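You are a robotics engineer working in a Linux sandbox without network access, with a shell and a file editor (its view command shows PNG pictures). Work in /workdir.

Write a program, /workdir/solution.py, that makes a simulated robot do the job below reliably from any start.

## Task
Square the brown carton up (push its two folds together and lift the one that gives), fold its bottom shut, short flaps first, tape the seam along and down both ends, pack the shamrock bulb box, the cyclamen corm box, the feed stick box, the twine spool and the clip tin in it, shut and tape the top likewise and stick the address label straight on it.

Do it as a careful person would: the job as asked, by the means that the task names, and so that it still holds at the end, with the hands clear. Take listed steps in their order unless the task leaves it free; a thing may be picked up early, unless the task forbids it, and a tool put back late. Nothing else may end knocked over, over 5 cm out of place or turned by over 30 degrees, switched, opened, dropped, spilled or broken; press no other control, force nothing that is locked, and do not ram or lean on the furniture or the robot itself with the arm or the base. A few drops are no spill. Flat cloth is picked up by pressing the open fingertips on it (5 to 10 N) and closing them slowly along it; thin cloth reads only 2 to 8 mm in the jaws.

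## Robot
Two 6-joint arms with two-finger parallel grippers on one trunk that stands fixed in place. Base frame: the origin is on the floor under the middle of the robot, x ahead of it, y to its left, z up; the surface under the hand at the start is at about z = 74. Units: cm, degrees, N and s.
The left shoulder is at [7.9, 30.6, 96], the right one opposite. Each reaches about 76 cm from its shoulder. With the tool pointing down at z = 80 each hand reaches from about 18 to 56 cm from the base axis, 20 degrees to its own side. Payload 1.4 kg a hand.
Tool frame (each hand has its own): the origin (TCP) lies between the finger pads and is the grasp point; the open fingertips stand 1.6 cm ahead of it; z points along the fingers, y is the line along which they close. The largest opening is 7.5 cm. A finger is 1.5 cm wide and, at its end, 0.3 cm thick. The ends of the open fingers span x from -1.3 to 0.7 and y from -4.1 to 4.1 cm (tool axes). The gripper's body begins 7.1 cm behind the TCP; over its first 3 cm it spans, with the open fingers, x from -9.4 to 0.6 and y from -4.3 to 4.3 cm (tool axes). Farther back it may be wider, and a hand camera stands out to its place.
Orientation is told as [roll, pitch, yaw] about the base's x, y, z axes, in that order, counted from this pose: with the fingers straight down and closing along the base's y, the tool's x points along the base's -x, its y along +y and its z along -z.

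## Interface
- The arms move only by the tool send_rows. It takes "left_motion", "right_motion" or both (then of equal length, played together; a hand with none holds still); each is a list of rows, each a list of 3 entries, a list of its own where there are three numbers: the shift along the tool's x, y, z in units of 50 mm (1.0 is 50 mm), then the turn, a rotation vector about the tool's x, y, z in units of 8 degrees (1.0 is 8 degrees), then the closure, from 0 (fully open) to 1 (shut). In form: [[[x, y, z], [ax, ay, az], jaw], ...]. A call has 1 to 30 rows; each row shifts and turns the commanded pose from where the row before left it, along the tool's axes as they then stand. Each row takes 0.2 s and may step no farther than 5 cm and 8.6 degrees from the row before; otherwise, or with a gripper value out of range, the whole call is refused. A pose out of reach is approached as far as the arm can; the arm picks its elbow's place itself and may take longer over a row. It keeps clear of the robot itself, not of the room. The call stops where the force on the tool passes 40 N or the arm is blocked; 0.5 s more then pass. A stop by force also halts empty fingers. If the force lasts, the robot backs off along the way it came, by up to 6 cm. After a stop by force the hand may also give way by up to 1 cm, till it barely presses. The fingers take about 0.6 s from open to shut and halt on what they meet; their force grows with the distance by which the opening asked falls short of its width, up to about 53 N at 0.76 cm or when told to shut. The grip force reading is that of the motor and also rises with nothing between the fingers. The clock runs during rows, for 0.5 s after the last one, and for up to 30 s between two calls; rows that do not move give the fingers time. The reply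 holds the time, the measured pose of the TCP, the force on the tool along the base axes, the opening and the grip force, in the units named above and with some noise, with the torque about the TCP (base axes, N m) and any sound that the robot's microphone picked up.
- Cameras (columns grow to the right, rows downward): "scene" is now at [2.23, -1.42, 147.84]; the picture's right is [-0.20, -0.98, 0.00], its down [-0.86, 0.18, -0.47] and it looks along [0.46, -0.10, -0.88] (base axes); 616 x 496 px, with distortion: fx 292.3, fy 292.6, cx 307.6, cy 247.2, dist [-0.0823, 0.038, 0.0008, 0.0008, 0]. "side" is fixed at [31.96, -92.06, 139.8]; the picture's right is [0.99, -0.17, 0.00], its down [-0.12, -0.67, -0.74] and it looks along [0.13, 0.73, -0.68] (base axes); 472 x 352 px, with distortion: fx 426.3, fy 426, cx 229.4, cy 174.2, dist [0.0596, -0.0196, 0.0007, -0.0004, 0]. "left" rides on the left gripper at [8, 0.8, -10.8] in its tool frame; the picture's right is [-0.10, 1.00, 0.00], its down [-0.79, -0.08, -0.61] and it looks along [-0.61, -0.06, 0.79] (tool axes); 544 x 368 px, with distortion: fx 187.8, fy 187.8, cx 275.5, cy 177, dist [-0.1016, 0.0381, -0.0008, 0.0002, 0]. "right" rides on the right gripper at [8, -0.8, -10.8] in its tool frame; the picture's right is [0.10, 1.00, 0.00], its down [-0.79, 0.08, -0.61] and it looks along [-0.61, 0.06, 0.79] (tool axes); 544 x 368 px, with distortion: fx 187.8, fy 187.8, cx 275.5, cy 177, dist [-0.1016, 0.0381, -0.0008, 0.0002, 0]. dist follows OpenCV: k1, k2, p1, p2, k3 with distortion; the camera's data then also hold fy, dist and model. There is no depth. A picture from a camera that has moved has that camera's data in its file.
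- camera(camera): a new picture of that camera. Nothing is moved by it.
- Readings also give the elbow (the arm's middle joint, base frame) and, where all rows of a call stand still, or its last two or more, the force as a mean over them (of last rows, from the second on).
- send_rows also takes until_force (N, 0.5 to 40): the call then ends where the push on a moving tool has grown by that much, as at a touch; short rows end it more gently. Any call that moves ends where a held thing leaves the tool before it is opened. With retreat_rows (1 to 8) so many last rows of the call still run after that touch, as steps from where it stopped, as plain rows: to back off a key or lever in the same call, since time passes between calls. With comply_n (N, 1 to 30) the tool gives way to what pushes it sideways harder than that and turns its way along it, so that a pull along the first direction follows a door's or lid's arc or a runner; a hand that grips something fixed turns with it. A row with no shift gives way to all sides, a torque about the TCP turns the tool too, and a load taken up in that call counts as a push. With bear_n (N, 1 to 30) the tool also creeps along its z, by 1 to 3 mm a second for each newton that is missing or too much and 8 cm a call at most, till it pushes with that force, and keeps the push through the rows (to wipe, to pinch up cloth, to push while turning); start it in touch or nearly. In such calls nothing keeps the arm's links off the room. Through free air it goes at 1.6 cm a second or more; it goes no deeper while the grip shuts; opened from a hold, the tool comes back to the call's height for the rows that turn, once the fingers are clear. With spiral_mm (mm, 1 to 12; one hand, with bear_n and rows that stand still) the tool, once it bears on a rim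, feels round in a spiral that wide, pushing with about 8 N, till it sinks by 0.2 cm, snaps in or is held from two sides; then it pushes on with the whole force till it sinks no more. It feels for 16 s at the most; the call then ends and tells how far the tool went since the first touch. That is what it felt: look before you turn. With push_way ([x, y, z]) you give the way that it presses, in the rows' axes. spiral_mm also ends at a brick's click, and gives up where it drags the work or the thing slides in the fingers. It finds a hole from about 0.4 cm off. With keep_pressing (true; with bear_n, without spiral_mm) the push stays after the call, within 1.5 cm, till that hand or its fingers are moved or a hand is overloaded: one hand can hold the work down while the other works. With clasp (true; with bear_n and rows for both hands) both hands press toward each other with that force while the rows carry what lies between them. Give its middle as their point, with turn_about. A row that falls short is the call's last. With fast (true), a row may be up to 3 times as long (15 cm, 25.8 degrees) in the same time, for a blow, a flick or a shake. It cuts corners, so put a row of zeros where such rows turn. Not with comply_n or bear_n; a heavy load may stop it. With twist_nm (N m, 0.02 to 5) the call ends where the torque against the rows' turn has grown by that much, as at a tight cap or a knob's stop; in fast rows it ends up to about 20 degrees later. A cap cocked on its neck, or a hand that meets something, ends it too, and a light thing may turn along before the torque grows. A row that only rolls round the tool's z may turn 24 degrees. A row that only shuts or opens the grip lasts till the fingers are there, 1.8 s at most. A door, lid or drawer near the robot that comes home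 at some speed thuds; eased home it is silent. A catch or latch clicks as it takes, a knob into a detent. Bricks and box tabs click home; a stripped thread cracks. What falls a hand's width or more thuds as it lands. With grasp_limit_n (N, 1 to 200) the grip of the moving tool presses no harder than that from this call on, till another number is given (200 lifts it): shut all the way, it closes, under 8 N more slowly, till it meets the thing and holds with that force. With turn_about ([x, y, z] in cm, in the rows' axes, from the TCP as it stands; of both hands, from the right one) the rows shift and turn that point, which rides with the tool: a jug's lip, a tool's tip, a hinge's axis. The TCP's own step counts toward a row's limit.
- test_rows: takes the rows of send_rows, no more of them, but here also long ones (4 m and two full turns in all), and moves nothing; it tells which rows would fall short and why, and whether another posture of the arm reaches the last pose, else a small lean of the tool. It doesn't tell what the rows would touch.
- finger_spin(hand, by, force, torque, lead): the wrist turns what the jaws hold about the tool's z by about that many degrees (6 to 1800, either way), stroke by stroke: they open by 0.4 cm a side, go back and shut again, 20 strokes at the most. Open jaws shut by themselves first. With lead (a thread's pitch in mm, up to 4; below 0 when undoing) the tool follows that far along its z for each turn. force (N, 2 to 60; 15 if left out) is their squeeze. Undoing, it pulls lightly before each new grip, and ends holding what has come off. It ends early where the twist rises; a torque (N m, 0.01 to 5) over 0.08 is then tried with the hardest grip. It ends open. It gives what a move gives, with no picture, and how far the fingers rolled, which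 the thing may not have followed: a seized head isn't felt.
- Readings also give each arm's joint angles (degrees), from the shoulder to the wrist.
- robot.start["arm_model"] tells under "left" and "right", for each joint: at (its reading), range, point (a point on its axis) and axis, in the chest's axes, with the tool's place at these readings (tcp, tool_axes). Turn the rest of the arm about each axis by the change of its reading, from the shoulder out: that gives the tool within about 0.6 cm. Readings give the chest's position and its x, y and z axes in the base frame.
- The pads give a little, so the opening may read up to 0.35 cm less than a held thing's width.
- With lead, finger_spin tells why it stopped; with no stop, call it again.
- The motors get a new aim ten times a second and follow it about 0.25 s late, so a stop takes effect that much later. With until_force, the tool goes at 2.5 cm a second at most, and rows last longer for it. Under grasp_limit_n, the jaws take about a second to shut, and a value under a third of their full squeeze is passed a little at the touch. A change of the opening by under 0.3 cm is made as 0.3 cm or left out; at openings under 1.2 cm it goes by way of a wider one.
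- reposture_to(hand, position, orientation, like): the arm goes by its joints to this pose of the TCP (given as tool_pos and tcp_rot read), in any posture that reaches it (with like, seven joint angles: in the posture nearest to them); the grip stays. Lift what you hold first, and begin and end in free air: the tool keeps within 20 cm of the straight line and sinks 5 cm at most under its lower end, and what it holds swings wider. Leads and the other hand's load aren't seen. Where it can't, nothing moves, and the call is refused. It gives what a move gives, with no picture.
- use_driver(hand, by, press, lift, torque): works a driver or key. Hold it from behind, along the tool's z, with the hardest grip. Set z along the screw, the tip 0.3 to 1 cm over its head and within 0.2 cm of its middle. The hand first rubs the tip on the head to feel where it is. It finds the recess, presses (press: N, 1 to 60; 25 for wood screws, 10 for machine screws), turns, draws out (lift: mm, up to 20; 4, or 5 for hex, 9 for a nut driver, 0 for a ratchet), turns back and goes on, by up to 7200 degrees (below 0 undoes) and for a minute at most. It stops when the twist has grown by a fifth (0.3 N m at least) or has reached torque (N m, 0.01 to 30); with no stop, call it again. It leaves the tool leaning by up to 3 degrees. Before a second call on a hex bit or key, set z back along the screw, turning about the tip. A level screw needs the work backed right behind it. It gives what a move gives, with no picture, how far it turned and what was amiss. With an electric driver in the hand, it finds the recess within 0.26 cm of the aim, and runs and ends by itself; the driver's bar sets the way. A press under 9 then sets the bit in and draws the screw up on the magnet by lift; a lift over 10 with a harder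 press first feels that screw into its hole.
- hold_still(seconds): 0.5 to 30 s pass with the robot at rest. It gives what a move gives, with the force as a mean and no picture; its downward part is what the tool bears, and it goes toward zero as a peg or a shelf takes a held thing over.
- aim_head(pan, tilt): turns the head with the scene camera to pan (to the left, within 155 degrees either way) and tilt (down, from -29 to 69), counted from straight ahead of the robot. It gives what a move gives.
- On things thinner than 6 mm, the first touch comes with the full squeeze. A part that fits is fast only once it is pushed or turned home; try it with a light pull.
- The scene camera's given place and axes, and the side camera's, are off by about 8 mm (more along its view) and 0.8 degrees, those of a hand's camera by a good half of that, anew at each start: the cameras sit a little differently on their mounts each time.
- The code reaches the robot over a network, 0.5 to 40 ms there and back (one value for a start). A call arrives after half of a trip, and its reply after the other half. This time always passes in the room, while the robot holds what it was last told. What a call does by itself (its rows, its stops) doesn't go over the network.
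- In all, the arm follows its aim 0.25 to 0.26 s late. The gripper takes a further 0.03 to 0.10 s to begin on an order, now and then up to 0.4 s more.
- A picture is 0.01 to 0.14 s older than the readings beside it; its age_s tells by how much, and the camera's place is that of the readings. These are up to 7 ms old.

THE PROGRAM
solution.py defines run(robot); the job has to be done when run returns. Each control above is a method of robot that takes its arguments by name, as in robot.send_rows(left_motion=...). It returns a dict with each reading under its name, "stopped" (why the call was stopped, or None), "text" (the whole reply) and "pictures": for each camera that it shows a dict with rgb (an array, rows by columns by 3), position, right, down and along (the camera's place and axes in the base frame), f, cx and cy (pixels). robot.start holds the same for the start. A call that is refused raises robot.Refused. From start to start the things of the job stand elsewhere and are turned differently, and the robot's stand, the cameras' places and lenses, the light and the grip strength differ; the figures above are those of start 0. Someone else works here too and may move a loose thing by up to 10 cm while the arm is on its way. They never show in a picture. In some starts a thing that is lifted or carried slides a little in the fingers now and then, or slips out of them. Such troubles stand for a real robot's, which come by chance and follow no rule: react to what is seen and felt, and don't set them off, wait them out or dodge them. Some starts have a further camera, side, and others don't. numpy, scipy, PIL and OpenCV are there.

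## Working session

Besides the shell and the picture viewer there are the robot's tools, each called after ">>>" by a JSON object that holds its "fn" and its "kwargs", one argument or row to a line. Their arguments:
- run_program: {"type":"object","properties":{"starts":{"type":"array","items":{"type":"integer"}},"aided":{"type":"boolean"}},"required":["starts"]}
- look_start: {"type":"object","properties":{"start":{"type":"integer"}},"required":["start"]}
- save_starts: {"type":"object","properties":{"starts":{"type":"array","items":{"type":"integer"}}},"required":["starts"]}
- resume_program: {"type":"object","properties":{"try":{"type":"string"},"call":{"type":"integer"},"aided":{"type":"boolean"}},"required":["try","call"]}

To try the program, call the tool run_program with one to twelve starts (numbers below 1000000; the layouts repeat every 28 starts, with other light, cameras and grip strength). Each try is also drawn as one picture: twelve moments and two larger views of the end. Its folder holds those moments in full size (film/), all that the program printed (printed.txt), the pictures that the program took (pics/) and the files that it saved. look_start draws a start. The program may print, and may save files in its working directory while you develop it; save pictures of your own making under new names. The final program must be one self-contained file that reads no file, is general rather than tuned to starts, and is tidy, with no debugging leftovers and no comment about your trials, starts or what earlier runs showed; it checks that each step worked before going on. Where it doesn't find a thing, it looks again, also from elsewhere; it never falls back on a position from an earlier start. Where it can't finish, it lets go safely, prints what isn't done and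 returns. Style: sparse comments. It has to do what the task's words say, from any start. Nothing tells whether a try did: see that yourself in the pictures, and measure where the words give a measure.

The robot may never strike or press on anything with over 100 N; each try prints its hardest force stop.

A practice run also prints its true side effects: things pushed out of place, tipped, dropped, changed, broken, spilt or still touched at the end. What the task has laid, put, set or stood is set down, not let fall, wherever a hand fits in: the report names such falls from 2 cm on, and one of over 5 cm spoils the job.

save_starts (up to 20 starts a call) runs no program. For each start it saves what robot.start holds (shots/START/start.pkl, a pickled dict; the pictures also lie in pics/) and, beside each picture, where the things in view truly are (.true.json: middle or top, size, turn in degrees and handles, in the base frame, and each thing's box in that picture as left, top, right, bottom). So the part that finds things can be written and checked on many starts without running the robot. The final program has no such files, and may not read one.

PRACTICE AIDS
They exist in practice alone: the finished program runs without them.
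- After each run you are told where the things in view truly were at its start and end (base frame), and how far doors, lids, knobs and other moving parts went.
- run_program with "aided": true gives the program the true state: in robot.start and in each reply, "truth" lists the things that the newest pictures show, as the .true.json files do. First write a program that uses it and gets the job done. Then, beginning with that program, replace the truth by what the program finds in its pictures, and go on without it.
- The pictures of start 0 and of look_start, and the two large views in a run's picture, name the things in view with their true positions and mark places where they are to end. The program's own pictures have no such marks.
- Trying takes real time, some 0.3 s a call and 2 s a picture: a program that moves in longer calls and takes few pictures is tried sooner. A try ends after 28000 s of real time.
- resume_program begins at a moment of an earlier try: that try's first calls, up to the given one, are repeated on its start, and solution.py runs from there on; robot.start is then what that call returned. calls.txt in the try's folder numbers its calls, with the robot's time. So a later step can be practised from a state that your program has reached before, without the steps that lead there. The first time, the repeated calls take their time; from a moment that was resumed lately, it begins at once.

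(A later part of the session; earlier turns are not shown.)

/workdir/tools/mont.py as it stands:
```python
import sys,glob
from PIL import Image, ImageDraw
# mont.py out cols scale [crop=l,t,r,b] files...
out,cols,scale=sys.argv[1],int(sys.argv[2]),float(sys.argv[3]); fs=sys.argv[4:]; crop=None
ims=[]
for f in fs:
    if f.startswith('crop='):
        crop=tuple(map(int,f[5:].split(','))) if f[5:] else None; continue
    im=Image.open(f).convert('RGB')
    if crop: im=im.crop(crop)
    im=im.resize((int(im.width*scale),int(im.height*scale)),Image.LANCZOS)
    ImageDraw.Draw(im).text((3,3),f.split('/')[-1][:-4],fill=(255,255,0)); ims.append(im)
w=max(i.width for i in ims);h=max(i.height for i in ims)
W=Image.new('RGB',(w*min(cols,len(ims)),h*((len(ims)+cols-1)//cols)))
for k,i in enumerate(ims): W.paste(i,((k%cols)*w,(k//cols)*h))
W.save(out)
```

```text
truly, at the start (base frame, cm): brown carton middle [45.5, -23.7, 74.2], turned -115.0 degrees; shamrock bulb box middle [28.7, -3.9, 76.0], turned -74.0 degrees; brown carton inside top [41.5, -21.9, 82.8], turned -115.0 degrees; cyclamen corm box middle [45.5, -0.8, 76.0], turned -97.0 degrees; feed stick box middle [45.0, 13.6, 75.2], turned -137.0 degrees; twine spool middle [31.5, 12.3, 75.9], turned 20.0 degrees; clip tin middle [36.5, -0.5, 75.5], turned -180.0 degrees; address label middle [54.1, -1.2, 81.5], turned -84.0 degrees; brown carton front bottom flap middle [37.0, -19.8, 74.2], turned to 0.0 degrees (shut 90.0, open 0.0); brown carton back bottom flap middle [29.9, -35.3, 75.2], turned to 0.0 degrees (shut 90.0, open 0.0); brown carton left bottom flap middle [38.8, -16.8, 74.9], turned to 0.0 degrees (shut 90.0, open 0.0); brown carton right bottom flap middle [28.8, -38.6, 74.5], turned to -0.0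 degrees (shut 90.0, open 0.0); brown carton back wall middle [38.5, -39.2, 75.2], turned to 178.0 degrees (shut 90.0, open 0.0); brown carton left wall middle [47.0, -20.6, 74.9], turned to 2.0 degrees (shut 90.0, open 0.0); spider plantlet middle [44.9, 58.3, 79.8], turned 90.0 degrees; brown carton right wall middle [37.0, -42.4, 74.5], turned to 2.0 degrees (shut 90.0, open 0.0)
truly, at the end (base frame, cm): brown carton middle [49.2, -19.2, 79.2], turned -51.0 degrees; shamrock bulb box middle [49.1, -26.9, 76.7], turned -50.0 degrees; brown carton inside top [42.4, -24.7, 74.8], turned -51.0 degrees; feed stick box middle [41.0, -17.4, 75.9], turned -46.0 degrees; twine spool middle [36.0, -20.7, 76.6], turned 88.0 degrees; clip tin middle [40.2, -25.3, 75.8], turned -51.0 degrees; address label middle [38.9, -26.2, 84.5], turned -140.0 degrees; spider plantlet middle [44.9, 58.3, 79.8], turned 90.0 degrees; brown carton back wall middle [35.7, -30.2, 79.2], turned to 90.3 degrees (shut 90.0, open 0.0); brown carton back top flap middle [39.1, -27.5, 84.3], turned to 90.2 degrees (shut 90.0, open 0.0); red tape gun middle [43.1, -66.9, 76.9], turned 22.0 degrees; spider plantlet middle [51.9, 58.3, 79.8], turned 90.0 degrees; brown carton right top flap middle [47.4, -30.8, 83.9], turned to 90.0 degrees (shut 90.0, open 0.0); blue vial middle [46.5, 69.0, 78.1], turned 90.0 degrees; brown carton right wall middle [50.1, -34.2, 79.2], turned to 89.7 degrees (shut 90.0, open 0.0); brown carton left top flap middle [37.5, -18.6, 83.9], turned to 90.0 degrees (shut 90.0, open 0.0)
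truly, parts that move: brown carton front bottom flap turns from 90 (shut) to 0 (open) degrees: 0 at the start, -0.6 to 90.3 on the way, 90 at the end; brown carton back bottom flap turns from 90 (shut) to 0 (open) degrees: 0 at the start, 0 to 90.3 on the way, 90 at the end; brown carton left bottom flap turns from 90 (shut) to 0 (open) degrees: 0 at the start, 0 to 130.6 on the way, 89.7 at the end; brown carton right bottom flap turns from 90 (shut) to 0 (open) degrees: -0 at the start, -0 to 130 on the way, 89.7 at the end; brown carton back wall turns from 90 (shut) to 0 (open) degrees: 178 at the start, 45 to 178 on the way, 90.3 at the end; brown carton left wall turns from 90 (shut) to 0 (open) degrees: 2 at the start, 2 to 110.9 on the way, 89.7 at the end; brown carton right wall turns from 90 (shut) to 0 (open) degrees: 2 at the start, 2 to 135 on the way, 89.7 at the end; brown carton front top flap turns from 90 (shut) to 0 (open) degrees: 0 at the start, 0 to 90.3 on the way, 90.2 at the end
The parcel is packed, taped and labelled.

start 263: the program ran to its end; ended at 1429 s after 546 calls; force stops 0; side effects: none; picture: runs/137_start263/film.png
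truly, at the start (base frame, cm): brown carton middle [46.9, -20.2, 74.2], turned -79.0 degrees; shamrock bulb box middle [37.0, -0.4, 76.0], turned 172.0 degrees; brown carton inside top [42.5, -21.1, 82.8], turned -79.0 degrees; cyclamen corm box middle [43.5, 8.4, 76.0], turned -118.0 degrees; feed stick box middle [47.8, 24.8, 75.2], turned 171.0 degrees; twine spool middle [36.7, 19.1, 75.9], turned 98.0 degrees; clip tin middle [59.3, 20.2, 75.5], turned -136.0 degrees; address label middle [53.1, 8.0, 81.5], turned -84.0 degrees; brown carton left bottom flap middle [37.4, -18.5, 74.9], turned to 0.0 degrees (shut 90.0, open 0.0); brown carton front bottom flap middle [37.7, -22.0, 74.2], turned to 0.0 degrees (shut 90.0, open 0.0); brown carton left wall middle [46.2, -16.8, 74.9], turned to 2.0 degrees (shut 90.0, open 0.0); brown carton back bottom flap middle [41.0, -38.7, 75.2], turned to 0.0 degrees (shut 90.0, open 0.0); brown carton left top flap middle [55.1, -15.1, 74.9], turned to 0.0 degrees (shut 90.0, open 0.0); brown carton front top flap middle [56.1, -18.4, 74.2], turned to 0.0 degrees (shut 90.0, open 0.0); brown carton back wall middle [50.2, -36.9, 75.2], turned to 178.0 degrees (shut 90.0, open 0.0); spider plantlet middle [49.9, 63.3, 79.8], turned 90.0 degrees
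truly, at the end (base frame, cm): brown carton middle [48.5, -11.9, 79.2], turned -44.0 degrees; shamrock bulb box middle [49.4, -19.7, 76.7], turned 138.0 degrees; brown carton inside top [42.5, -18.2, 74.8], turned -44.0 degrees; cyclamen corm box middle [45.4, -24.5, 76.7], turned -43.0 degrees; feed stick box middle [39.8, -11.3, 75.9], turned -29.0 degrees; twine spool middle [35.7, -15.1, 76.6], turned -147.0 degrees; clip tin middle [41.0, -19.2, 75.8], turned -80.0 degrees; address label middle [38.8, -20.6, 84.5], turned -134.0 degrees; spider plantlet middle [49.9, 63.3, 79.8], turned 90.0 degrees; brown carton back wall middle [36.4, -24.4, 79.2], turned to 89.9 degrees (shut 90.0, open 0.0); brown carton back top flap middle [39.4, -21.3, 84.3], turned to 90.2 degrees (shut 90.0, open 0.0); red tape gun middle [50.8, -56.1, 76.9], turned 12.0 degrees; brown carton right top flap middle [48.2, -23.6, 83.9], turned to 90.0 degrees (shut 90.0, open 0.0); spider plantlet middle [56.9, 63.3, 79.8], turned 90.0 degrees; brown carton back bottom flap middle [39.4, -21.3, 74.2], turned to 90.0 degrees (shut 90.0, open 0.0)
truly, parts that move: brown carton left bottom flap turns from 90 (shut) to 0 (open) degrees: 0 at the start, 0 to 136 on the way, 89.7 at the end; brown carton front bottom flap turns from 90 (shut) to 0 (open) degrees: 0 at the start, -0.8 to 90.3 on the way, 90 at the end; brown carton left wall turns from 90 (shut) to 0 (open) degrees: 2 at the start, 2 to 135 on the way, 90.1 at the end; brown carton back bottom flap turns from 90 (shut) to 0 (open) degrees: 0 at the start, 0 to 90.3 on the way, 90 at the end; brown carton left top flap turns from 90 (shut) to 0 (open) degrees: 0 at the start, 0 to 127.8 on the way, 90 at the end; brown carton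 front top flap turns from 90 (shut) to 0 (open) degrees: 0 at the start, 0 to 90.3 on the way, 90.2 at the end; brown carton back wall turns from 90 (shut) to 0 (open) degrees: 178 at the start, 45 to 178 on the way, 89.9 at the end; brown carton back top flap turns from 90 (shut) to 0 (open) degrees: 0 at the start, -3.6 to 90.3 on the way, 90.2 at the end
The parcel is packed, taped and labelled.

start 264: the program ran to its end; ended at 1658 s after 665 calls; force stops 0; side effects: none; picture: runs/137_start264/film.png
truly, at the start (base frame, cm): shamrock bulb box middle [43.8, -1.5, 76.0], turned -69.0 degrees; brown carton inside top [44.3, -24.5, 82.8], turned -89.0 degrees; cyclamen corm box middle [52.9, -3.2, 76.0], turned -85.0 degrees; feed stick box middle [44.7, 16.3, 75.2], turned -8.0 degrees; twine spool middle [55.8, 20.2, 75.9], turned 107.0 degrees; clip tin middle [43.0, 7.8, 75.5], turned -4.0 degrees; address label middle [62.0, 4.6, 81.5], turned -87.0 degrees; brown carton left bottom flap middle [39.7, -21.1, 74.9], turned to 0.0 degrees (shut 90.0, open 0.0); brown carton front bottom flap middle [39.4, -24.6, 74.2], turned to 0.0 degrees (shut 90.0, open 0.0); brown carton left wall middle [48.7, -21.0, 74.9], turned to 2.0 degrees (shut 90.0, open 0.0); label feeder middle [64.6, 4.7, 77.7], turned -87.0 degrees; brown carton back bottom flap middle [39.6, -41.6, 75.2], turned to 0.0 degrees (shut 90.0, open 0.0); brown carton left top flap middle [57.7, -20.9, 74.9], turned to 0.0 degrees (shut 90.0, open 0.0); brown carton front top flap middle [58.2, -24.4, 74.2], turned to 0.0 degrees (shut 90.0, open 0.0); brown carton back wall middle [49.0, -41.5, 75.2], turned to 178.0 degrees (shut 90.0, open 0.0)
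truly, at the end (base frame, cm): brown carton middle [49.9, -12.0, 79.2], turned -42.0 degrees; shamrock bulb box middle [51.1, -19.8, 76.7], turned -41.0 degrees; brown carton inside top [44.1, -18.4, 74.8], turned -42.0 degrees; cyclamen corm box middle [47.2, -24.6, 76.7], turned -39.0 degrees; feed stick box middle [42.4, -11.0, 75.9], turned 138.0 degrees; twine spool middle [42.2, -19.0, 76.2], turned -136.0 degrees; clip tin middle [37.4, -15.2, 76.2], turned -87.0 degrees; address label middle [41.1, -21.4, 84.5], turned -130.0 degrees; brown carton back wall middle [38.3, -24.9, 79.2], turned to 90.0 degrees (shut 90.0, open 0.0); spider plantlet middle [54.8, 58.3, 79.8], turned 90.0 degrees; brown carton back top flap middle [41.2, -21.7, 84.3], turned to 90.2 degrees (shut 90.0, open 0.0); brown carton right top flap middle [50.0, -23.7, 83.9], turned to 90.0 degrees (shut 90.0, open 0.0); spider plantlet middle [61.8, 58.3, 79.8], turned 90.0 degrees; brown carton back bottom flap middle [41.2, -21.7, 74.2], turned to 90.0 degrees (shut 90.0, open 0.0)
truly, parts that move: brown carton left bottom flap turns from 90 (shut) to 0 (open) degrees: 0 at the start, 0 to 134 on the way, 89.7 at the end; brown carton front bottom flap turns from 90 (shut) to 0 (open) degrees: 0 at the start, 0 to 90.3 on the way, 90 at the end; brown carton left wall turns from 90 (shut) to 0 (open) degrees: 2 at the start, 2 to 135 on the way, 90 at the end; brown carton back bottom flap turns from 90 (shut) to 0 (open) degrees: 0 at the start, 0 to 90.3 on the way, 90 at the end; brown carton left top flap turns from 90 (shut) to 0 (open) degrees: 0 at the start, 0 to 125.8 on the way, 90 at the end; brown carton front top flap turns from 90 (shut) to 0 (open) degrees: 0 at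 the start, 0 to 90.3 on the way, 90.3 at the end; brown carton back wall turns from 90 (shut) to 0 (open) degrees: 178 at the start, 45 to 178 on the way, 90 at the end; brown carton back top flap turns from 90 (shut) to 0 (open) degrees: 0 at the start, -0.4 to 90.3 on the way, 90.2 at the end
Trouble in turning the carton over: the work place could not be cleared.
The parcel is packed, taped and labelled.

start 265: the program ran to its end; ended at 1420 s after 531 calls; force stops 0; side effects: none; picture: runs/137_start265/film.png
truly, at the start (base frame, cm): shamrock bulb box middle [43.9, -8.2, 76.0], turned -149.0 degrees; brown carton inside top [50.2, -27.6, 82.8], turned -100.0 degrees; cyclamen corm box middle [67.8, 10.3, 76.0], turned -106.0 degrees; feed stick box middle [56.5, 16.1, 75.2], turned -157.0 degrees; twine spool middle [38.8, 0.6, 75.9], turned 63.0 degrees; clip tin middle [47.2, 6.9, 75.5], turned 53.0 degrees; address label middle [59.0, -6.0, 81.5], turned -90.0 degrees; brown carton left bottom flap middle [46.4, -23.4, 74.9], turned to 0.0 degrees (shut 90.0, open 0.0); brown carton front bottom flap middle [45.4, -26.8, 74.2], turned to 0.0 degrees (shut 90.0, open 0.0); spider plantlet middle [49.9, 53.3, 79.8], turned 90.0 degrees; brown carton left wall middle [55.2, -24.9, 74.9], turned to 2.0 degrees (shut 90.0, open 0.0); brown carton back bottom flap middle [42.4, -43.5, 75.2], turned to 0.0 degrees (shut 90.0, open 0.0); spider plantlet middle [56.9, 53.3, 79.8], turned 90.0 degrees; brown carton right bottom flap middle [42.2, -47.0, 74.5], turned to -0.0 degrees (shut 90.0, open 0.0); blue vial middle [51.5, 64.0, 78.1], turned 90.0 degrees; brown carton back wall middle [51.6, -45.1, 75.2], turned to 178.0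 degrees (shut 90.0, open 0.0)
truly, at the end (base frame, cm): brown carton middle [47.0, -12.8, 79.2], turned -45.0 degrees; shamrock bulb box middle [48.0, -20.5, 76.7], turned 134.0 degrees; brown carton inside top [40.9, -19.0, 74.8], turned -45.0 degrees; cyclamen corm box middle [43.7, -25.2, 76.7], turned 135.0 degrees; feed stick box middle [39.1, -11.8, 75.9], turned -45.0 degrees; twine spool middle [34.1, -15.3, 76.6], turned -63.0 degrees; clip tin middle [38.9, -19.8, 75.8], turned 146.0 degrees; address label middle [38.1, -22.2, 84.5], turned -133.0 degrees; spider plantlet middle [49.9, 53.3, 79.8], turned 90.0 degrees; brown carton back wall middle [34.9, -25.2, 79.2], turned to 90.2 degrees (shut 90.0, open 0.0); brown carton back top flap middle [37.9, -22.2, 84.3], turned to 90.2 degrees (shut 90.0, open 0.0); spider plantlet middle [56.9, 53.3, 79.8], turned 90.0 degrees; blue vial middle [51.5, 64.0, 78.1], turned 90.0 degrees; brown carton right top flap middle [46.5, -24.6, 83.9], turned to 90.0 degrees (shut 90.0, open 0.0); brown carton right wall middle [49.6, -27.6, 79.2], turned to 89.8 degrees (shut 90.0, open 0.0); red tape gun middle [51.5, -69.6, 76.9], turned 9.0 degrees
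truly, parts that move: brown carton left bottom flap turns from 90 (shut) to 0 (open) degrees: 0 at the start, 0 to 130 on the way, 89.7 at the end; brown carton front bottom flap turns from 90 (shut) to 0 (open) degrees: 0 at the start, 0 to 90.3 on the way, 90 at the end; brown carton left wall turns from 90 (shut) to 0 (open) degrees: 2 at the start, 2 to 135 on the way, 89.8 at the end; brown carton back bottom flap turns from 90 (shut) to 0 (open) degrees: 0 at the start, 0 to 90.3 on the way, 90 at the end; brown carton right bottom flap turns from 90 (shut) to 0 (open) degrees: -0 at the start, -0 to 129.7 on the way, 89.7 at the end; brown carton back wall turns from 90 (shut) to 0 (open) degrees: 178 at the start, 45 to 178 on the way, 90.2 at the end; brown carton left top flap turns from 90 (shut) to 0 (open) degrees: 0 at the start, 0 to 127.8 on the way, 90 at the end; brown carton front top flap turns from 90 (shut) to 0 (open) degrees: 0 at the start, 0 to 90.3 on the way, 90.2 at the end
The parcel is packed, taped and labelled.

start 267: the program ran to its end; ended at 1430 s after 543 calls; force stops 0; side effects: none; picture: runs/137_start267/film.png
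truly, at the start (base frame, cm): brown carton middle [52.3, -14.2, 74.2], turned -112.0 degrees; shamrock bulb box middle [37.4, 8.5, 76.0], turned 97.0 degrees; brown carton inside top [48.2, -12.6, 82.8], turned -112.0 degrees; cyclamen corm box middle [58.7, 29.8, 76.0], turned -146.0 degrees; feed stick box middle [40.0, 29.7, 75.2], turned -144.0 degrees; twine spool middle [67.3, 21.8, 75.9], turned 0.0 degrees; clip tin middle [46.2, 15.7, 75.5], turned 58.0 degrees; address label middle [58.3, 9.4, 81.5], turned -90.0 degrees; brown carton front bottom flap middle [43.6, -10.7, 74.2], turned to 0.0 degrees (shut 90.0, open 0.0); brown carton left bottom flap middle [45.3, -7.6, 74.9], turned to 0.0 degrees (shut 90.0, open 0.0); brown carton back bottom flap middle [37.2, -26.5, 75.2], turned to 0.0 degrees (shut 90.0, open 0.0); brown carton right bottom flap middle [36.3, -29.9, 74.5], turned to -0.0 degrees (shut 90.0, open 0.0); brown carton left wall middle [53.6, -11.0, 74.9], turned to 2.0 degrees (shut 90.0, open 0.0); brown carton back wall middle [45.9, -30.0, 75.2], turned to 178.0 degrees (shut 90.0, open 0.0); brown carton left top flap middle [62.0, -14.4, 74.9], turned to 0.0 degrees (shut 90.0, open 0.0); brown carton front top flap middle [61.0, -17.8, 74.2], turned to 0.0 degrees (shut 90.0, open 0.0)
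truly, at the end (base frame, cm): brown carton middle [49.3, -12.2, 79.2], turned -43.0 degrees; shamrock bulb box middle [49.6, -19.6, 76.7], turned -40.0 degrees; brown carton inside top [43.4, -18.5, 74.8], turned -43.0 degrees; cyclamen corm box middle [46.5, -24.9, 76.7], turned 138.0 degrees; feed stick box middle [41.4, -11.1, 75.9], turned -44.0 degrees; twine spool middle [41.6, -19.3, 76.2], turned 61.0 degrees; clip tin middle [37.0, -15.8, 76.2], turned 154.0 degrees; address label middle [40.3, -20.6, 84.5], turned -133.0 degrees; brown carton back wall middle [37.4, -24.8, 79.2], turned to 90.2 degrees (shut 90.0, open 0.0); brown carton back top flap middle [40.4, -21.7, 84.3], turned to 90.2 degrees (shut 90.0, open 0.0); spider plantlet middle [49.9, 68.3, 79.8], turned 90.0 degrees; red tape gun middle [52.8, -53.6, 76.9], turned 18.0 degrees; brown carton right top flap middle [49.1, -23.9, 83.9], turned to 89.9 degrees (shut 90.0, open 0.0); spider plantlet middle [56.9, 68.3, 79.8], turned 90.0 degrees; brown carton back bottom flap middle [40.4, -21.7, 74.2], turned to 90.0 degrees (shut 90.0, open 0.0)
truly, parts that move: brown carton front bottom flap turns from 90 (shut) to 0 (open) degrees: 0 at the start, -0.2 to 90.3 on the way, 90 at the end; brown carton left bottom flap turns from 90 (shut) to 0 (open) degrees: 0 at the start, 0 to 130.4 on the way, 89.7 at the end; brown carton back bottom flap turns from 90 (shut) to 0 (open) degrees: 0 at the start, 0 to 90.3 on the way, 90 at the end; brown carton right bottom flap turns from 90 (shut) to 0 (open) degrees: -0 at the start, -0 to 130.2 on the way, 89.7 at the end; brown carton left wall turns from 90 (shut) to 0 (open) degrees: 2 at the start, 2 to 135 on the way, 89.8 at the end;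 brown carton back wall turns from 90 (shut) to 0 (open) degrees: 178 at the start, 45 to 178 on the way, 90.2 at the end; brown carton left top flap turns from 90 (shut) to 0 (open) degrees: 0 at the start, 0 to 127.6 on the way, 89.9 at the end; brown carton front top flap turns from 90 (shut) to 0 (open) degrees: 0 at the start, 0 to 90.3 on the way, 90.2 at the end
The parcel is packed, taped and labelled.

start 269: the program ran to its end; ended at 1592 s after 606 calls; force stops 0; side effects: none; picture: runs/137_start269/film.png
truly, at the start (base frame, cm): brown carton middle [37.0, -25.3, 74.2], turned -65.0 degrees; shamrock bulb box middle [33.4, 3.9, 76.0], turned 38.0 degrees; brown carton inside top [33.0, -27.1, 82.8], turned -65.0 degrees; cyclamen corm box middle [47.6, 2.2, 76.0], turned -96.0 degrees; feed stick box middle [38.8, 18.5, 75.2], turned -75.0 degrees; twine spool middle [54.7, 11.4, 75.9], turned -32.0 degrees; clip tin middle [52.7, 21.3, 75.5], turned -60.0 degrees; address label middle [55.5, -0.6, 81.5], turned -92.0 degrees; brown carton left bottom flap middle [27.4, -25.8, 74.9], turned to 0.0 degrees (shut 90.0, open 0.0); brown carton left wall middle [35.6, -22.1, 74.9], turned to 2.0 degrees (shut 90.0, open 0.0); brown carton front bottom flap middle [28.5, -29.2, 74.2], turned to 0.0 degrees (shut 90.0, open 0.0); brown carton left top flap middle [43.7, -18.3, 74.9], turned to 0.0 degrees (shut 90.0, open 0.0); brown carton front top flap middle [45.6, -21.3, 74.2], turned to 0.0 degrees (shut 90.0, open 0.0); spider plantlet middle [44.9, 58.3, 79.8], turned 90.0 degrees; brown carton back bottom flap middle [35.6, -44.6, 75.2], turned to 0.0 degrees (shut 90.0, open 0.0); brown carton back wall middle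 [44.1, -40.7, 75.2], turned to 178.0 degrees (shut 90.0, open 0.0)
truly, at the end (base frame, cm): brown carton middle [50.4, -18.7, 79.2], turned -49.0 degrees; shamrock bulb box middle [50.5, -25.7, 76.7], turned -49.0 degrees; brown carton inside top [43.8, -24.5, 74.8], turned -49.0 degrees; feed stick box middle [43.1, -17.7, 75.9], turned -50.0 degrees; clip tin middle [37.9, -21.1, 76.2], turned -149.0 degrees; address label middle [39.8, -26.3, 84.5], turned -138.0 degrees; spider plantlet middle [44.9, 58.3, 79.8], turned 90.0 degrees; brown carton back wall middle [37.3, -30.2, 79.2], turned to 90.3 degrees (shut 90.0, open 0.0); brown carton back top flap middle [40.6, -27.4, 84.3], turned to 90.2 degrees (shut 90.0, open 0.0); spider plantlet middle [51.9, 58.3, 79.8], turned 90.0 degrees; brown carton right top flap middle [49.0, -30.4, 83.9], turned to 90.0 degrees (shut 90.0, open 0.0); blue vial middle [46.5, 69.0, 78.1], turned 90.0 degrees; brown carton back bottom flap middle [40.6, -27.4, 74.2], turned to 90.0 degrees (shut 90.0, open 0.0); brown carton left top flap middle [38.7, -18.6, 83.9], turned to 90.0 degrees (shut 90.0, open 0.0); cuttings block middle [55.5, 58.5, 76.1], turned -90.0 degrees; purple cutting middle [59.0, 58.8, 79.8], turned 90.0 degrees
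truly, parts that move: brown carton left bottom flap turns from 90 (shut) to 0 (open) degrees: 0 at the start, 0 to 128.6 on the way, 89.7 at the end; brown carton left wall turns from 90 (shut) to 0 (open) degrees: 2 at the start, 2 to 135 on the way, 89.7 at the end; brown carton front bottom flap turns from 90 (shut) to 0 (open) degrees: 0 at the start, -1 to 90.3 on the way, 90 at the end; brown carton left top flap turns from 90 (shut) to 0 (open) degrees: 0 at the start, 0 to 127.9 on the way, 90 at the end; brown carton front top flap turns from 90 (shut) to 0 (open) degrees: 0 at the start, -0.4 to 90.3 on the way, 90.2 at the end; brown carton back bottom flap turns from 90 (shut) to 0 (open) degrees: 0 at the start, 0 to 90.3 on the way, 90 at the end; brown carton back wall turns from 90 (shut) to 0 (open) degrees: 178 at the start, 45 to 178 on the way, 90.3 at the end; brown carton back top flap turns from 90 (shut) to 0 (open) degrees: 0 at the start, -1.4 to 90.3 on the way, 90.2 at the end
Trouble in shutting and taping the bottom: the carton slid away under the far flap.
Trouble in shutting and taping the bottom: the tape gun has slipped from the right hand.
The parcel is packed, taped and labelled.

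start 270: the program ran to its end; ended at 1535 s after 579 calls; force stops 0; side effects: none; picture: runs/137_start270/film.png
truly, at the start (base frame, cm): shamrock bulb box middle [43.4, 1.2, 76.0], turned 180.0 degrees; brown carton inside top [49.9, -18.8, 82.8], turned -76.0 degrees; cyclamen corm box middle [47.9, 12.9, 76.0], turned -21.0 degrees; feed stick box middle [53.2, 30.1, 75.2], turned 91.0 degrees; twine spool middle [42.2, 30.3, 75.9], turned -60.0 degrees; clip tin middle [66.7, 26.4, 75.5], turned -101.0 degrees; address label middle [62.4, 5.9, 81.5], turned -81.0 degrees; brown carton left bottom flap middle [44.6, -16.5, 74.9], turned to 0.0 degrees (shut 90.0, open 0.0); brown carton front bottom flap middle [45.1, -20.0, 74.2], turned to 0.0 degrees (shut 90.0, open 0.0); brown carton left wall middle [53.3, -14.3, 74.9], turned to 2.0 degrees (shut 90.0, open 0.0); brown carton back bottom flap middle [49.2, -36.5, 75.2], turned to 0.0 degrees (shut 90.0, open 0.0); brown carton right bottom flap middle [50.5, -39.8, 74.5], turned to -0.0 degrees (shut 90.0, open 0.0); brown carton left top flap middle [62.0, -12.1, 74.9], turned to 0.0 degrees (shut 90.0, open 0.0); brown carton back wall middle [58.3, -34.2, 75.2], turned to 178.0 degrees (shut 90.0, open 0.0); brown carton front top flap middle [63.3, -15.5, 74.2], turned to 0.0 degrees (shut 90.0, open 0.0); brown carton right wall middle [59.2, -37.6, 74.5], turned to 2.0 degrees (shut 90.0, open 0.0)
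truly, at the end (base frame, cm): shamrock bulb box middle [51.1, -19.3, 76.7], turned 142.0 degrees; brown carton inside top [44.4, -18.2, 74.8], turned -42.0 degrees; cyclamen corm box middle [47.4, -24.5, 76.7], turned -37.0 degrees; feed stick box middle [42.4, -10.5, 75.9], turned -41.0 degrees; clip tin middle [37.9, -14.6, 76.2], turned -85.0 degrees; address label middle [41.1, -20.8, 84.5], turned -132.0 degrees; brown carton back wall middle [38.5, -24.6, 79.2], turned to 90.1 degrees (shut 90.0, open 0.0); brown carton back top flap middle [41.4, -21.4, 84.3], turned to 90.2 degrees (shut 90.0, open 0.0); brown carton right top flap middle [50.2, -23.5, 83.9], turned to 90.0 degrees (shut 90.0, open 0.0); spider plantlet middle [54.9, 68.3, 79.8], turned 90.0 degrees; brown carton back bottom flap middle [41.4, -21.4, 74.2], turned to 90.0 degrees (shut 90.0, open 0.0); red tape gun middle [58.8, -56.4, 76.9], turned 24.0 degrees; brown carton right wall middle [53.4, -26.4, 79.2], turned to 89.9 degrees (shut 90.0, open 0.0); brown carton left top flap middle [38.6, -12.9, 83.9], turned to 90.0 degrees (shut 90.0, open 0.0)
truly, parts that move: brown carton left bottom flap turns from 90 (shut) to 0 (open) degrees: 0 at the start, 0 to 130.7 on the way, 89.7 at the end; brown carton front bottom flap turns from 90 (shut) to 0 (open) degrees: 0 at the start, -1 to 90.3 on the way, 90 at the end; brown carton left wall turns from 90 (shut) to 0 (open) degrees: 2 at the start, 2 to 113 on the way, 89.9 at the end; brown carton back bottom flap turns from 90 (shut) to 0 (open) degrees: 0 at the start, 0 to 90.3 on the way, 90 at the end; brown carton right bottom flap turns from 90 (shut) to 0 (open) degrees: -0 at the start, -0 to 130.1 on the way, 89.7 at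 the end; brown carton left top flap turns from 90 (shut) to 0 (open) degrees: 0 at the start, 0 to 128.1 on the way, 90 at the end; brown carton back wall turns from 90 (shut) to 0 (open) degrees: 178 at the start, 45 to 178 on the way, 90.1 at the end; brown carton front top flap turns from 90 (shut) to 0 (open) degrees: 0 at the start, 0 to 90.3 on the way, 90.2 at the end
The parcel is packed, taped and labelled.

start 272: the program ran to its end; ended at 1434 s after 533 calls; force stops 0; side effects: none; picture: runs/137_start272/film.png
truly, at the start (base frame, cm): brown carton middle [43.8, -32.2, 74.2], turned -67.0 degrees; shamrock bulb box middle [29.1, -13.1, 76.0], turned 96.0 degrees; brown carton inside top [39.7, -33.9, 82.8], turned -67.0 degrees; cyclamen corm box middle [38.2, -8.5, 76.0], turned 27.0 degrees; feed stick box middle [48.0, 12.9, 75.2], turned 5.0 degrees; twine spool middle [40.4, 5.5, 75.9], turned -137.0 degrees; clip tin middle [69.2, 1.3, 75.5], turned 109.0 degrees; address label middle [54.7, -6.9, 81.5], turned -94.0 degrees; brown carton left bottom flap middle [34.1, -32.5, 74.9], turned to 0.0 degrees (shut 90.0, open 0.0); brown carton front bottom flap middle [35.1, -35.9, 74.2], turned to 0.0 degrees (shut 90.0, open 0.0); brown carton left wall middle [42.4, -29.0, 74.9], turned to 2.0 degrees (shut 90.0, open 0.0); spider plantlet middle [44.9, 53.3, 79.8], turned 90.0 degrees; brown carton left top flap middle [50.7, -25.5, 74.9], turned to 0.0 degrees (shut 90.0, open 0.0); brown carton front top flap middle [52.4, -28.5, 74.2], turned to 0.0 degrees (shut 90.0, open 0.0); brown carton back bottom flap middle [41.8, -51.5, 75.2], turned to 0.0 degrees (shut 90.0, open 0.0); spider plantlet middle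 [51.9, 53.3, 79.8], turned 90.0 degrees
truly, at the end (base frame, cm): brown carton middle [48.8, -25.4, 79.2], turned -64.0 degrees; shamrock bulb box middle [46.9, -33.0, 76.7], turned 115.0 degrees; brown carton inside top [41.1, -29.3, 74.8], turned -64.0 degrees; cyclamen corm box middle [41.3, -35.8, 76.7], turned 118.0 degrees; feed stick box middle [41.3, -21.7, 75.9], turned 115.0 degrees; twine spool middle [35.2, -23.3, 76.6], turned -20.0 degrees; clip tin middle [38.4, -29.0, 76.0], turned 100.0 degrees; address label middle [37.2, -30.0, 84.5], turned -151.0 degrees; spider plantlet middle [44.9, 53.3, 79.8], turned 90.0 degrees; brown carton back top flap middle [37.1, -31.2, 84.3], turned to 90.2 degrees (shut 90.0, open 0.0); brown carton back wall middle [33.3, -33.1, 79.2], turned to 89.9 degrees (shut 90.0, open 0.0); brown carton right top flap middle [44.6, -36.3, 83.9], turned to 90.0 degrees (shut 90.0, open 0.0); brown carton right wall middle [46.5, -40.2, 79.2], turned to 90.1 degrees (shut 90.0, open 0.0); spider plantlet middle [51.9, 53.3, 79.8], turned 90.0 degrees; blue vial middle [46.5, 64.0, 78.1], turned 90.0 degrees; brown carton front top flap middle [45.0, -27.3, 84.3], turned to 90.2 degrees (shut 90.0, open 0.0)
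truly, parts that move: brown carton left bottom flap turns from 90 (shut) to 0 (open) degrees: 0 at the start, 0 to 127 on the way, 89.7 at the end; brown carton front bottom flap turns from 90 (shut) to 0 (open) degrees: 0 at the start, -0.3 to 90.3 on the way, 90 at the end; brown carton left wall turns from 90 (shut) to 0 (open) degrees: 2 at the start, 2 to 135 on the way, 90.1 at the end; brown carton left top flap turns from 90 (shut) to 0 (open) degrees: 0 at the start, 0 to 127.9 on the way, 90 at the end; brown carton front top flap turns from 90 (shut) to 0 (open) degrees: 0 at the start, -0.2 to 90.3 on the way, 90.2 at the end; brown carton back bottom flap turns from 90 (shut) to 0 (open) degrees: 0 at the start, 0 to 90.3 on the way, 90 at the end; brown carton back wall turns from 90 (shut) to 0 (open) degrees: 178 at the start, 45 to 178 on the way, 89.9 at the end; brown carton right bottom flap turns from 90 (shut) to 0 (open) degrees: -0 at the start, -0 to 129.3 on the way, 89.7 at the end
The parcel is packed, taped and labelled.

start 273: the program ran to its end; ended at 1436 s after 550 calls; force stops 0; side effects: none; picture: runs/137_start273/film.png
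truly, at the start (base frame, cm): shamrock bulb box middle [49.9, 7.9, 76.0], turned -165.0 degrees; brown carton inside top [50.2, -15.2, 82.8], turned -111.0 degrees; cyclamen corm box middle [50.5, 27.1, 76.0], turned 91.0 degrees; feed stick box middle [36.7, 5.6, 75.2], turned -57.0 degrees; twine spool middle [45.7, 17.3, 75.9], turned 85.0 degrees; clip tin middle [64.6, 23.7, 75.5], turned -169.0 degrees; address label middle [61.2, 5.9, 81.5], turned -97.0 degrees; brown carton front bottom flap middle [45.6, -13.5, 74.2], turned to 0.0 degrees (shut 90.0, open 0.0); brown carton left bottom flap middle [47.2, -10.4, 74.9], turned to 0.0 degrees (shut 90.0, open 0.0); brown carton back bottom flap middle [39.5, -29.4, 75.2], turned to 0.0 degrees (shut 90.0, open 0.0); brown carton right bottom flap middle [38.7, -32.8, 74.5], turned to -0.0 degrees (shut 90.0, open 0.0); brown carton left wall middle [55.6, -13.5, 74.9], turned to 2.0 degrees (shut 90.0, open 0.0); brown carton back wall middle [48.3, -32.7, 75.2], turned to 178.0 degrees (shut 90.0, open 0.0); brown carton right wall middle [47.1, -36.0, 74.5], turned to 2.0 degrees (shut 90.0, open 0.0); spider plantlet middle [49.8, 63.3, 79.8], turned 90.0 degrees; brown carton left top flap middle [64.0, -16.7, 74.9], turned to 0.0 degrees (shut 90.0, open 0.0)
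truly, at the end (base frame, cm): shamrock bulb box middle [49.5, -20.2, 76.7], turned -41.0 degrees; brown carton inside top [42.8, -18.9, 74.8], turned -43.0 degrees; cyclamen corm box middle [45.6, -25.0, 76.7], turned 141.0 degrees; feed stick box middle [40.7, -11.7, 75.9], turned 141.0 degrees; clip tin middle [40.8, -19.7, 75.8], turned -153.0 degrees; address label middle [39.6, -21.1, 84.5], turned -132.0 degrees; spider plantlet middle [49.8, 63.3, 79.8], turned 90.0 degrees; brown carton back wall middle [36.9, -25.3, 79.2], turned to 90.3 degrees (shut 90.0, open 0.0); brown carton back top flap middle [39.8, -22.2, 84.3], turned to 90.2 degrees (shut 90.0, open 0.0); brown carton right top flap middle [48.5, -24.3, 83.9], turned to 90.0 degrees (shut 90.0, open 0.0); spider plantlet middle [56.8, 63.3, 79.8], turned 90.0 degrees; brown carton right wall middle [51.7, -27.3, 79.2], turned to 89.7 degrees (shut 90.0, open 0.0); brown carton back bottom flap middle [39.8, -22.2, 74.2], turned to 90.0 degrees (shut 90.0, open 0.0); blue vial middle [51.5, 74.0, 78.1], turned 90.0 degrees; brown carton left top flap middle [37.0, -13.6, 83.9], turned to 90.0 degrees (shut 90.0, open 0.0)
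truly, parts that move: brown carton front bottom flap turns from 90 (shut) to 0 (open) degrees: 0 at the start, -0.2 to 90.3 on the way, 90 at the end; brown carton left bottom flap turns from 90 (shut) to 0 (open) degrees: 0 at the start, 0 to 130.2 on the way, 89.7 at the end; brown carton back bottom flap turns from 90 (shut) to 0 (open) degrees: 0 at the start, 0 to 90.3 on the way, 90 at the end; brown carton right bottom flap turns from 90 (shut) to 0 (open) degrees: -0 at the start, -0 to 127.2 on the way, 89.7 at the end; brown carton left wall turns from 90 (shut) to 0 (open) degrees: 2 at the start, 2 to 135 on the way, 89.7 at the end; brown carton back wall turns from 90 (shut) to 0 (open) degrees: 178 at the start, 45 to 178 on the way, 90.3 at the end; brown carton right wall turns from 90 (shut) to 0 (open) degrees: 2 at the start, 2 to 135 on the way, 89.7 at the end; brown carton left top flap turns from 90 (shut) to 0 (open) degrees: 0 at the start, 0 to 126.3 on the way, 90 at the end
Trouble in turning the carton over: the feed stick box has slipped from the left hand.
The parcel is packed, taped and labelled.
```

```bash
cd /workdir && files=""; for d in runs/137_start*; do files="$files $(ls $d/film/*.png | tail -1)"; done; python3 tools/mont.py v/a.png 4 1.15 crop=110,170,540,420 $files; sed -n 1,3p runs/137_start264/calls.txt; ls runs/137_start264/pics | grep png | tr '\n' ' ' | sed 's/.png//g; s/_scene/s/g; s/_left/l/g; s/_right/r/g'
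```

```text
1 1.2 s aim_head
2 5.3 s send_rows
3 9.2 s send_rows
000l 000r 000s 000_side 008s 014l 019l 023l 027l 031l 035l 043r 047r 051r 055r 059r 063r 065s 071l 084r 101s 118s 135s 140s 149s 152s 161s 164s 173s 180s 182s 193s 197r 207r 211s 220s 222s 231s 237s 239r 244s 271r 272s 276s 285s 288s 297s 300l 315s 317l 327l 337l 346l 355l 365l 374l 383l 393l 402l 412s 417s 418s 422s 431s 435s 444s 447l 456l 469r 478s 481l 490l 503r 512s 514r 524s 528l 540r 550s 554l 565r 575s 580s 582s 592s 595s 604s 607s 616s 618s 627s 633s 635r 640s 666r 667s 671s 672s 681s 697s 698s 700r 709r 
```

View /workdir/v/a.png

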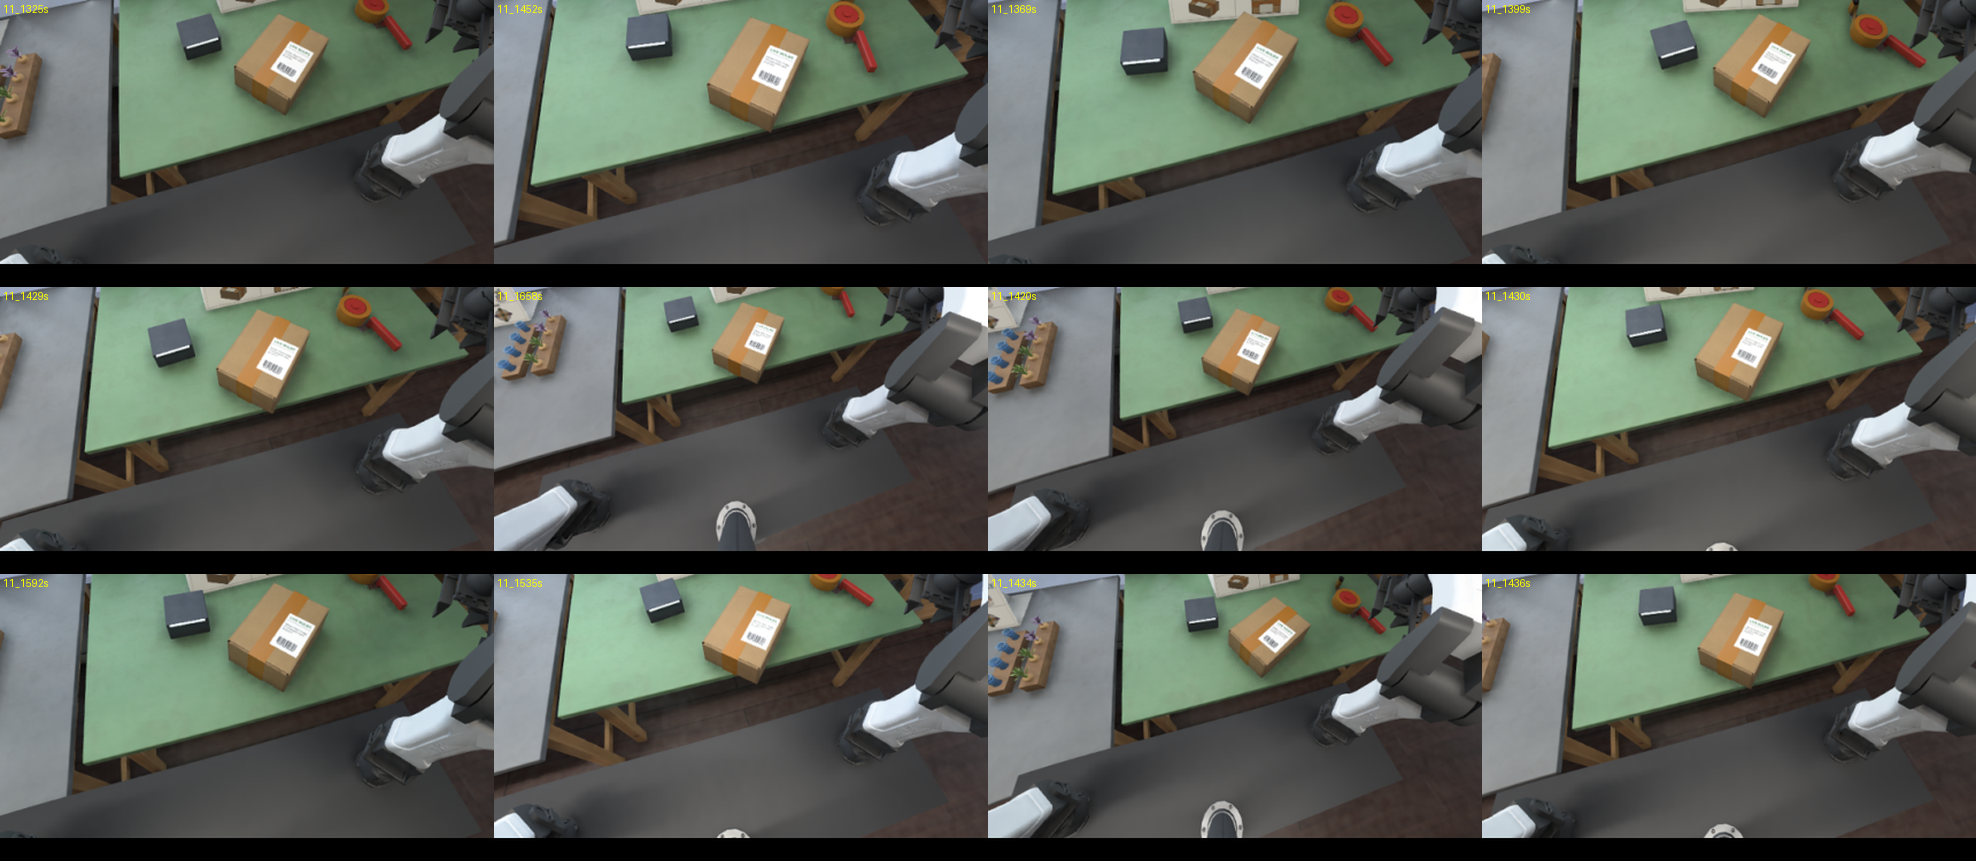

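```bash
cd /workdir; P=runs/137_start264/pics; python3 tools/mont.py v/a.png 4 0.7 $P/315_scene.png $P/317_left.png $P/327_left.png $P/337_left.png $P/346_left.png $P/355_left.png $P/365_left.png $P/374_left.png $P/383_left.png $P/393_left.png $P/402_left.png $P/417_scene.png; sed -n '/def best_take/,/def make_way/p' src/k_pack.py
```

```text
    def best_take(self, item, hands=HANDS, leans=LEANS):
        """Merit, hand, yaw, lean and bank."""
        best = (-np.inf,)
        twists = [(0, 0)] if item.round else list(product((0, 10, -10, 20, -20), (0, 12, -12)))
        for hand in hands:
            merit = self.fit(hand, item)
            for lean, (skew, bank), yaw in product(leans, twists, item.yaws()):
                loss = abs(skew) / 16 + abs(bank) / 12 + lean / 100 + 0.3 * (hand == "right")
                if 2.5 - loss > best[0]:
                    best = max(best, (merit(yaw + skew, lean, bank) - loss, hand, yaw + skew, lean, bank))
        return best

    def free_slots(self):
        return [slot for slot in SLOTS if slot not in self.packed.values()]

    def neighbours(self, item):
        return [box for key, box in self.room.boxes.items()
                if key not in ("table", "item " + item.name)] + self.carton.panels()

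    def free_place(self, item, take, zones, slots, space):
        """Outside the zones and, if it can be, where the right hand packs the item from."""
        _, hand, _, lean, bank = take
        others = self.neighbours(item)

        def gap(points):
            return min([box.distance(points).min() + 2.1 - space
                        for box in others] + [zone.distance(points).min() for zone in zones])

        spots = [vec(x, y, TABLE + 2) for x in np.arange(self.table[0] + 3, 70, space + 0.4)
                 for y in np.arange(self.table[1] - 3, -18, -space - 0.4)]
        best = (-np.inf, None)
        for spot in sorted((s for s in spots if gap(s) > 4.2), key=lambda s: np.linalg.norm(s - shoulder("right"))):
            far = np.linalg.norm(spot - shoulder("right")) / 25
            if best[0] > 2.4 - far:
                break
            for there in (item.at(spot, to) for to in range(-180, 180, 20)):
                clear = gap(there.rim())
                if clear > 2.1 and self.overhang(there.rim()) < -0.3:
                    merit = min(self.fit(hand, there)(there.yaw, lean, bank), 1.5, clear / 2.5)
                    if merit > -0.3 and merit + 1 - far > best[0]:
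                        merit += np.clip(self.best_packing(there, slots[:1])[0], 0, 1) - far
                        best = max(best, (merit, there), key=lambda option: option[0])
        return best[1]

    def relay(self, item, zones, slots):
        takes = sorted((self.best_take(item, [hand], [lean]) for hand in HANDS for lean in LEANS), reverse=True)
        for space, take in product((2.1, 1), [take for take in takes if take[0] >= min(takes[0][0], 0.2)]):
            there = self.free_place(item, take, zones, slots, space)
            if there:
                break
        else:
            raise Failed(f"no place was found to set the {item.name}")
        _, hand, yaw, lean, bank = take
        self.rest(HANDS[hand == "left"])
        if self.pick(hand, item, yaw, lean, bank):
            self.set_down(hand, there, *there.grip(there.yaw, lean, bank))
        self.rest("right")

    def drag(self, item):
        """Shifts an item that cannot be gripped, with a fingertip behind it or on it. False if there is no way."""
        others = self.neighbours(item)
        now = np.array([box.distance(item.rim()).min() for box in others])
        for far, way in product((5, 8, 12, 16), map(heading, sorted(range(-180, 180, 20), key=lambda a: -abs(a)))):
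            ends = item, item.at(item.middle + way * far, item.yaw)
            swept = np.vstack([item.rim() + way * s for s in np.arange(1, far + 0.5)])
            if self.overhang(swept) > -1.5:
                continue
            if any(box.distance(swept).min() < min(gap, 1.5)
                   for box, gap in zip(others, now)) or self.best_take(ends[1])[0] < 1:
                continue
            back, half = ((item.middle - item.rim()) @ way).max() + 1.3, item.size[2] / 2
            styles = ((Z * half - way, (15, 30), 8, 1), (Z * (1.2 - half) - way * back, (20, 35, 55), 90, 0))
            for (offset, leans, play, press), hand in product(styles, HANDS):
                out = heading(bearing(item.middle - shoulder(hand)))
                choices = [R for lean in leans for R in spun(out * sin(lean) - Z * cos(lean), -Z, (0, 90, -90))]
                start, end = self.room.stroke(hand, [at.middle + offset for at in ends], choices,
                                              [self.carton.panels() + [at.box()] for at in ends],
                                              stiff=(0.6, 0.6, 0.3), wanted=1.5, play=play,
                                              skip=("item " + item.name,), other=())
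                if self.room.cost < 3:
                    self.rest(HANDS[hand == "left"])
                    self.go(hand, start[0] + Z * 5, start[1], 1, 1.5)
                    down, pull = (-Z * 5 * press, TIP), ((way * 2 - Z * 5) * press, TIP)
                    path = [start, (*start, 1, down), (*start, 1, pull), end, (*end, 1, NO_PUSH), (end[0] + Z * 5,)]
                    self.must({hand: path}, step=0.7)
                    self.note(ends[1])
                    self.tumbled.add(item.name)
                    self.rest(hand)
                    self.seek(item.name, partial(self.see_item, item.name), ends[1].middle, far + 3)
                    return True
        return False

    def shift_one(self, names, zones, free):
        """Moves the easiest of these items; where none can be had, one that lies next to them."""
        takes = sorted(((min(self.best_take(self.items[name])[0], 1) - self.items[name].middle[0] / 500, name)
                        for name in names), reverse=True)
        merit, name = takes[0]
        if merit < 0.2:
            if any(self.drag(self.items[name]) for _, name in takes):
                return
            beside = [i for i in self.items.values()
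                      if i.name not in self.packed and np.linalg.norm(i.middle - self.items[name].middle) < 16]
            zones = zones + [Box(self.items[name].middle, np.eye(3), (16, 16, 16))]
            name = max(beside, key=lambda i: self.best_take(i)[0]).name
        item = self.items[name]
        self.relay(item, zones, slots_for(item, free))

    def in_the_way(self, zones, margin):
        return [name for name, item in self.items.items()
                if name not in self.packed and any(z.distance(item.rim()).min() < margin for z in zones)]

    def clear(self, zones, margin=1.7):
        """Gives True if anything had to be moved."""
        for count in range(12):
            blocking = self.in_the_way(zones, margin)
            if not blocking:
                return count > 0
            self.shift_one(blocking, zones, SLOTS)
        raise Failed("the work place could not be cleared")

    def make_way(self, item, slots):
```

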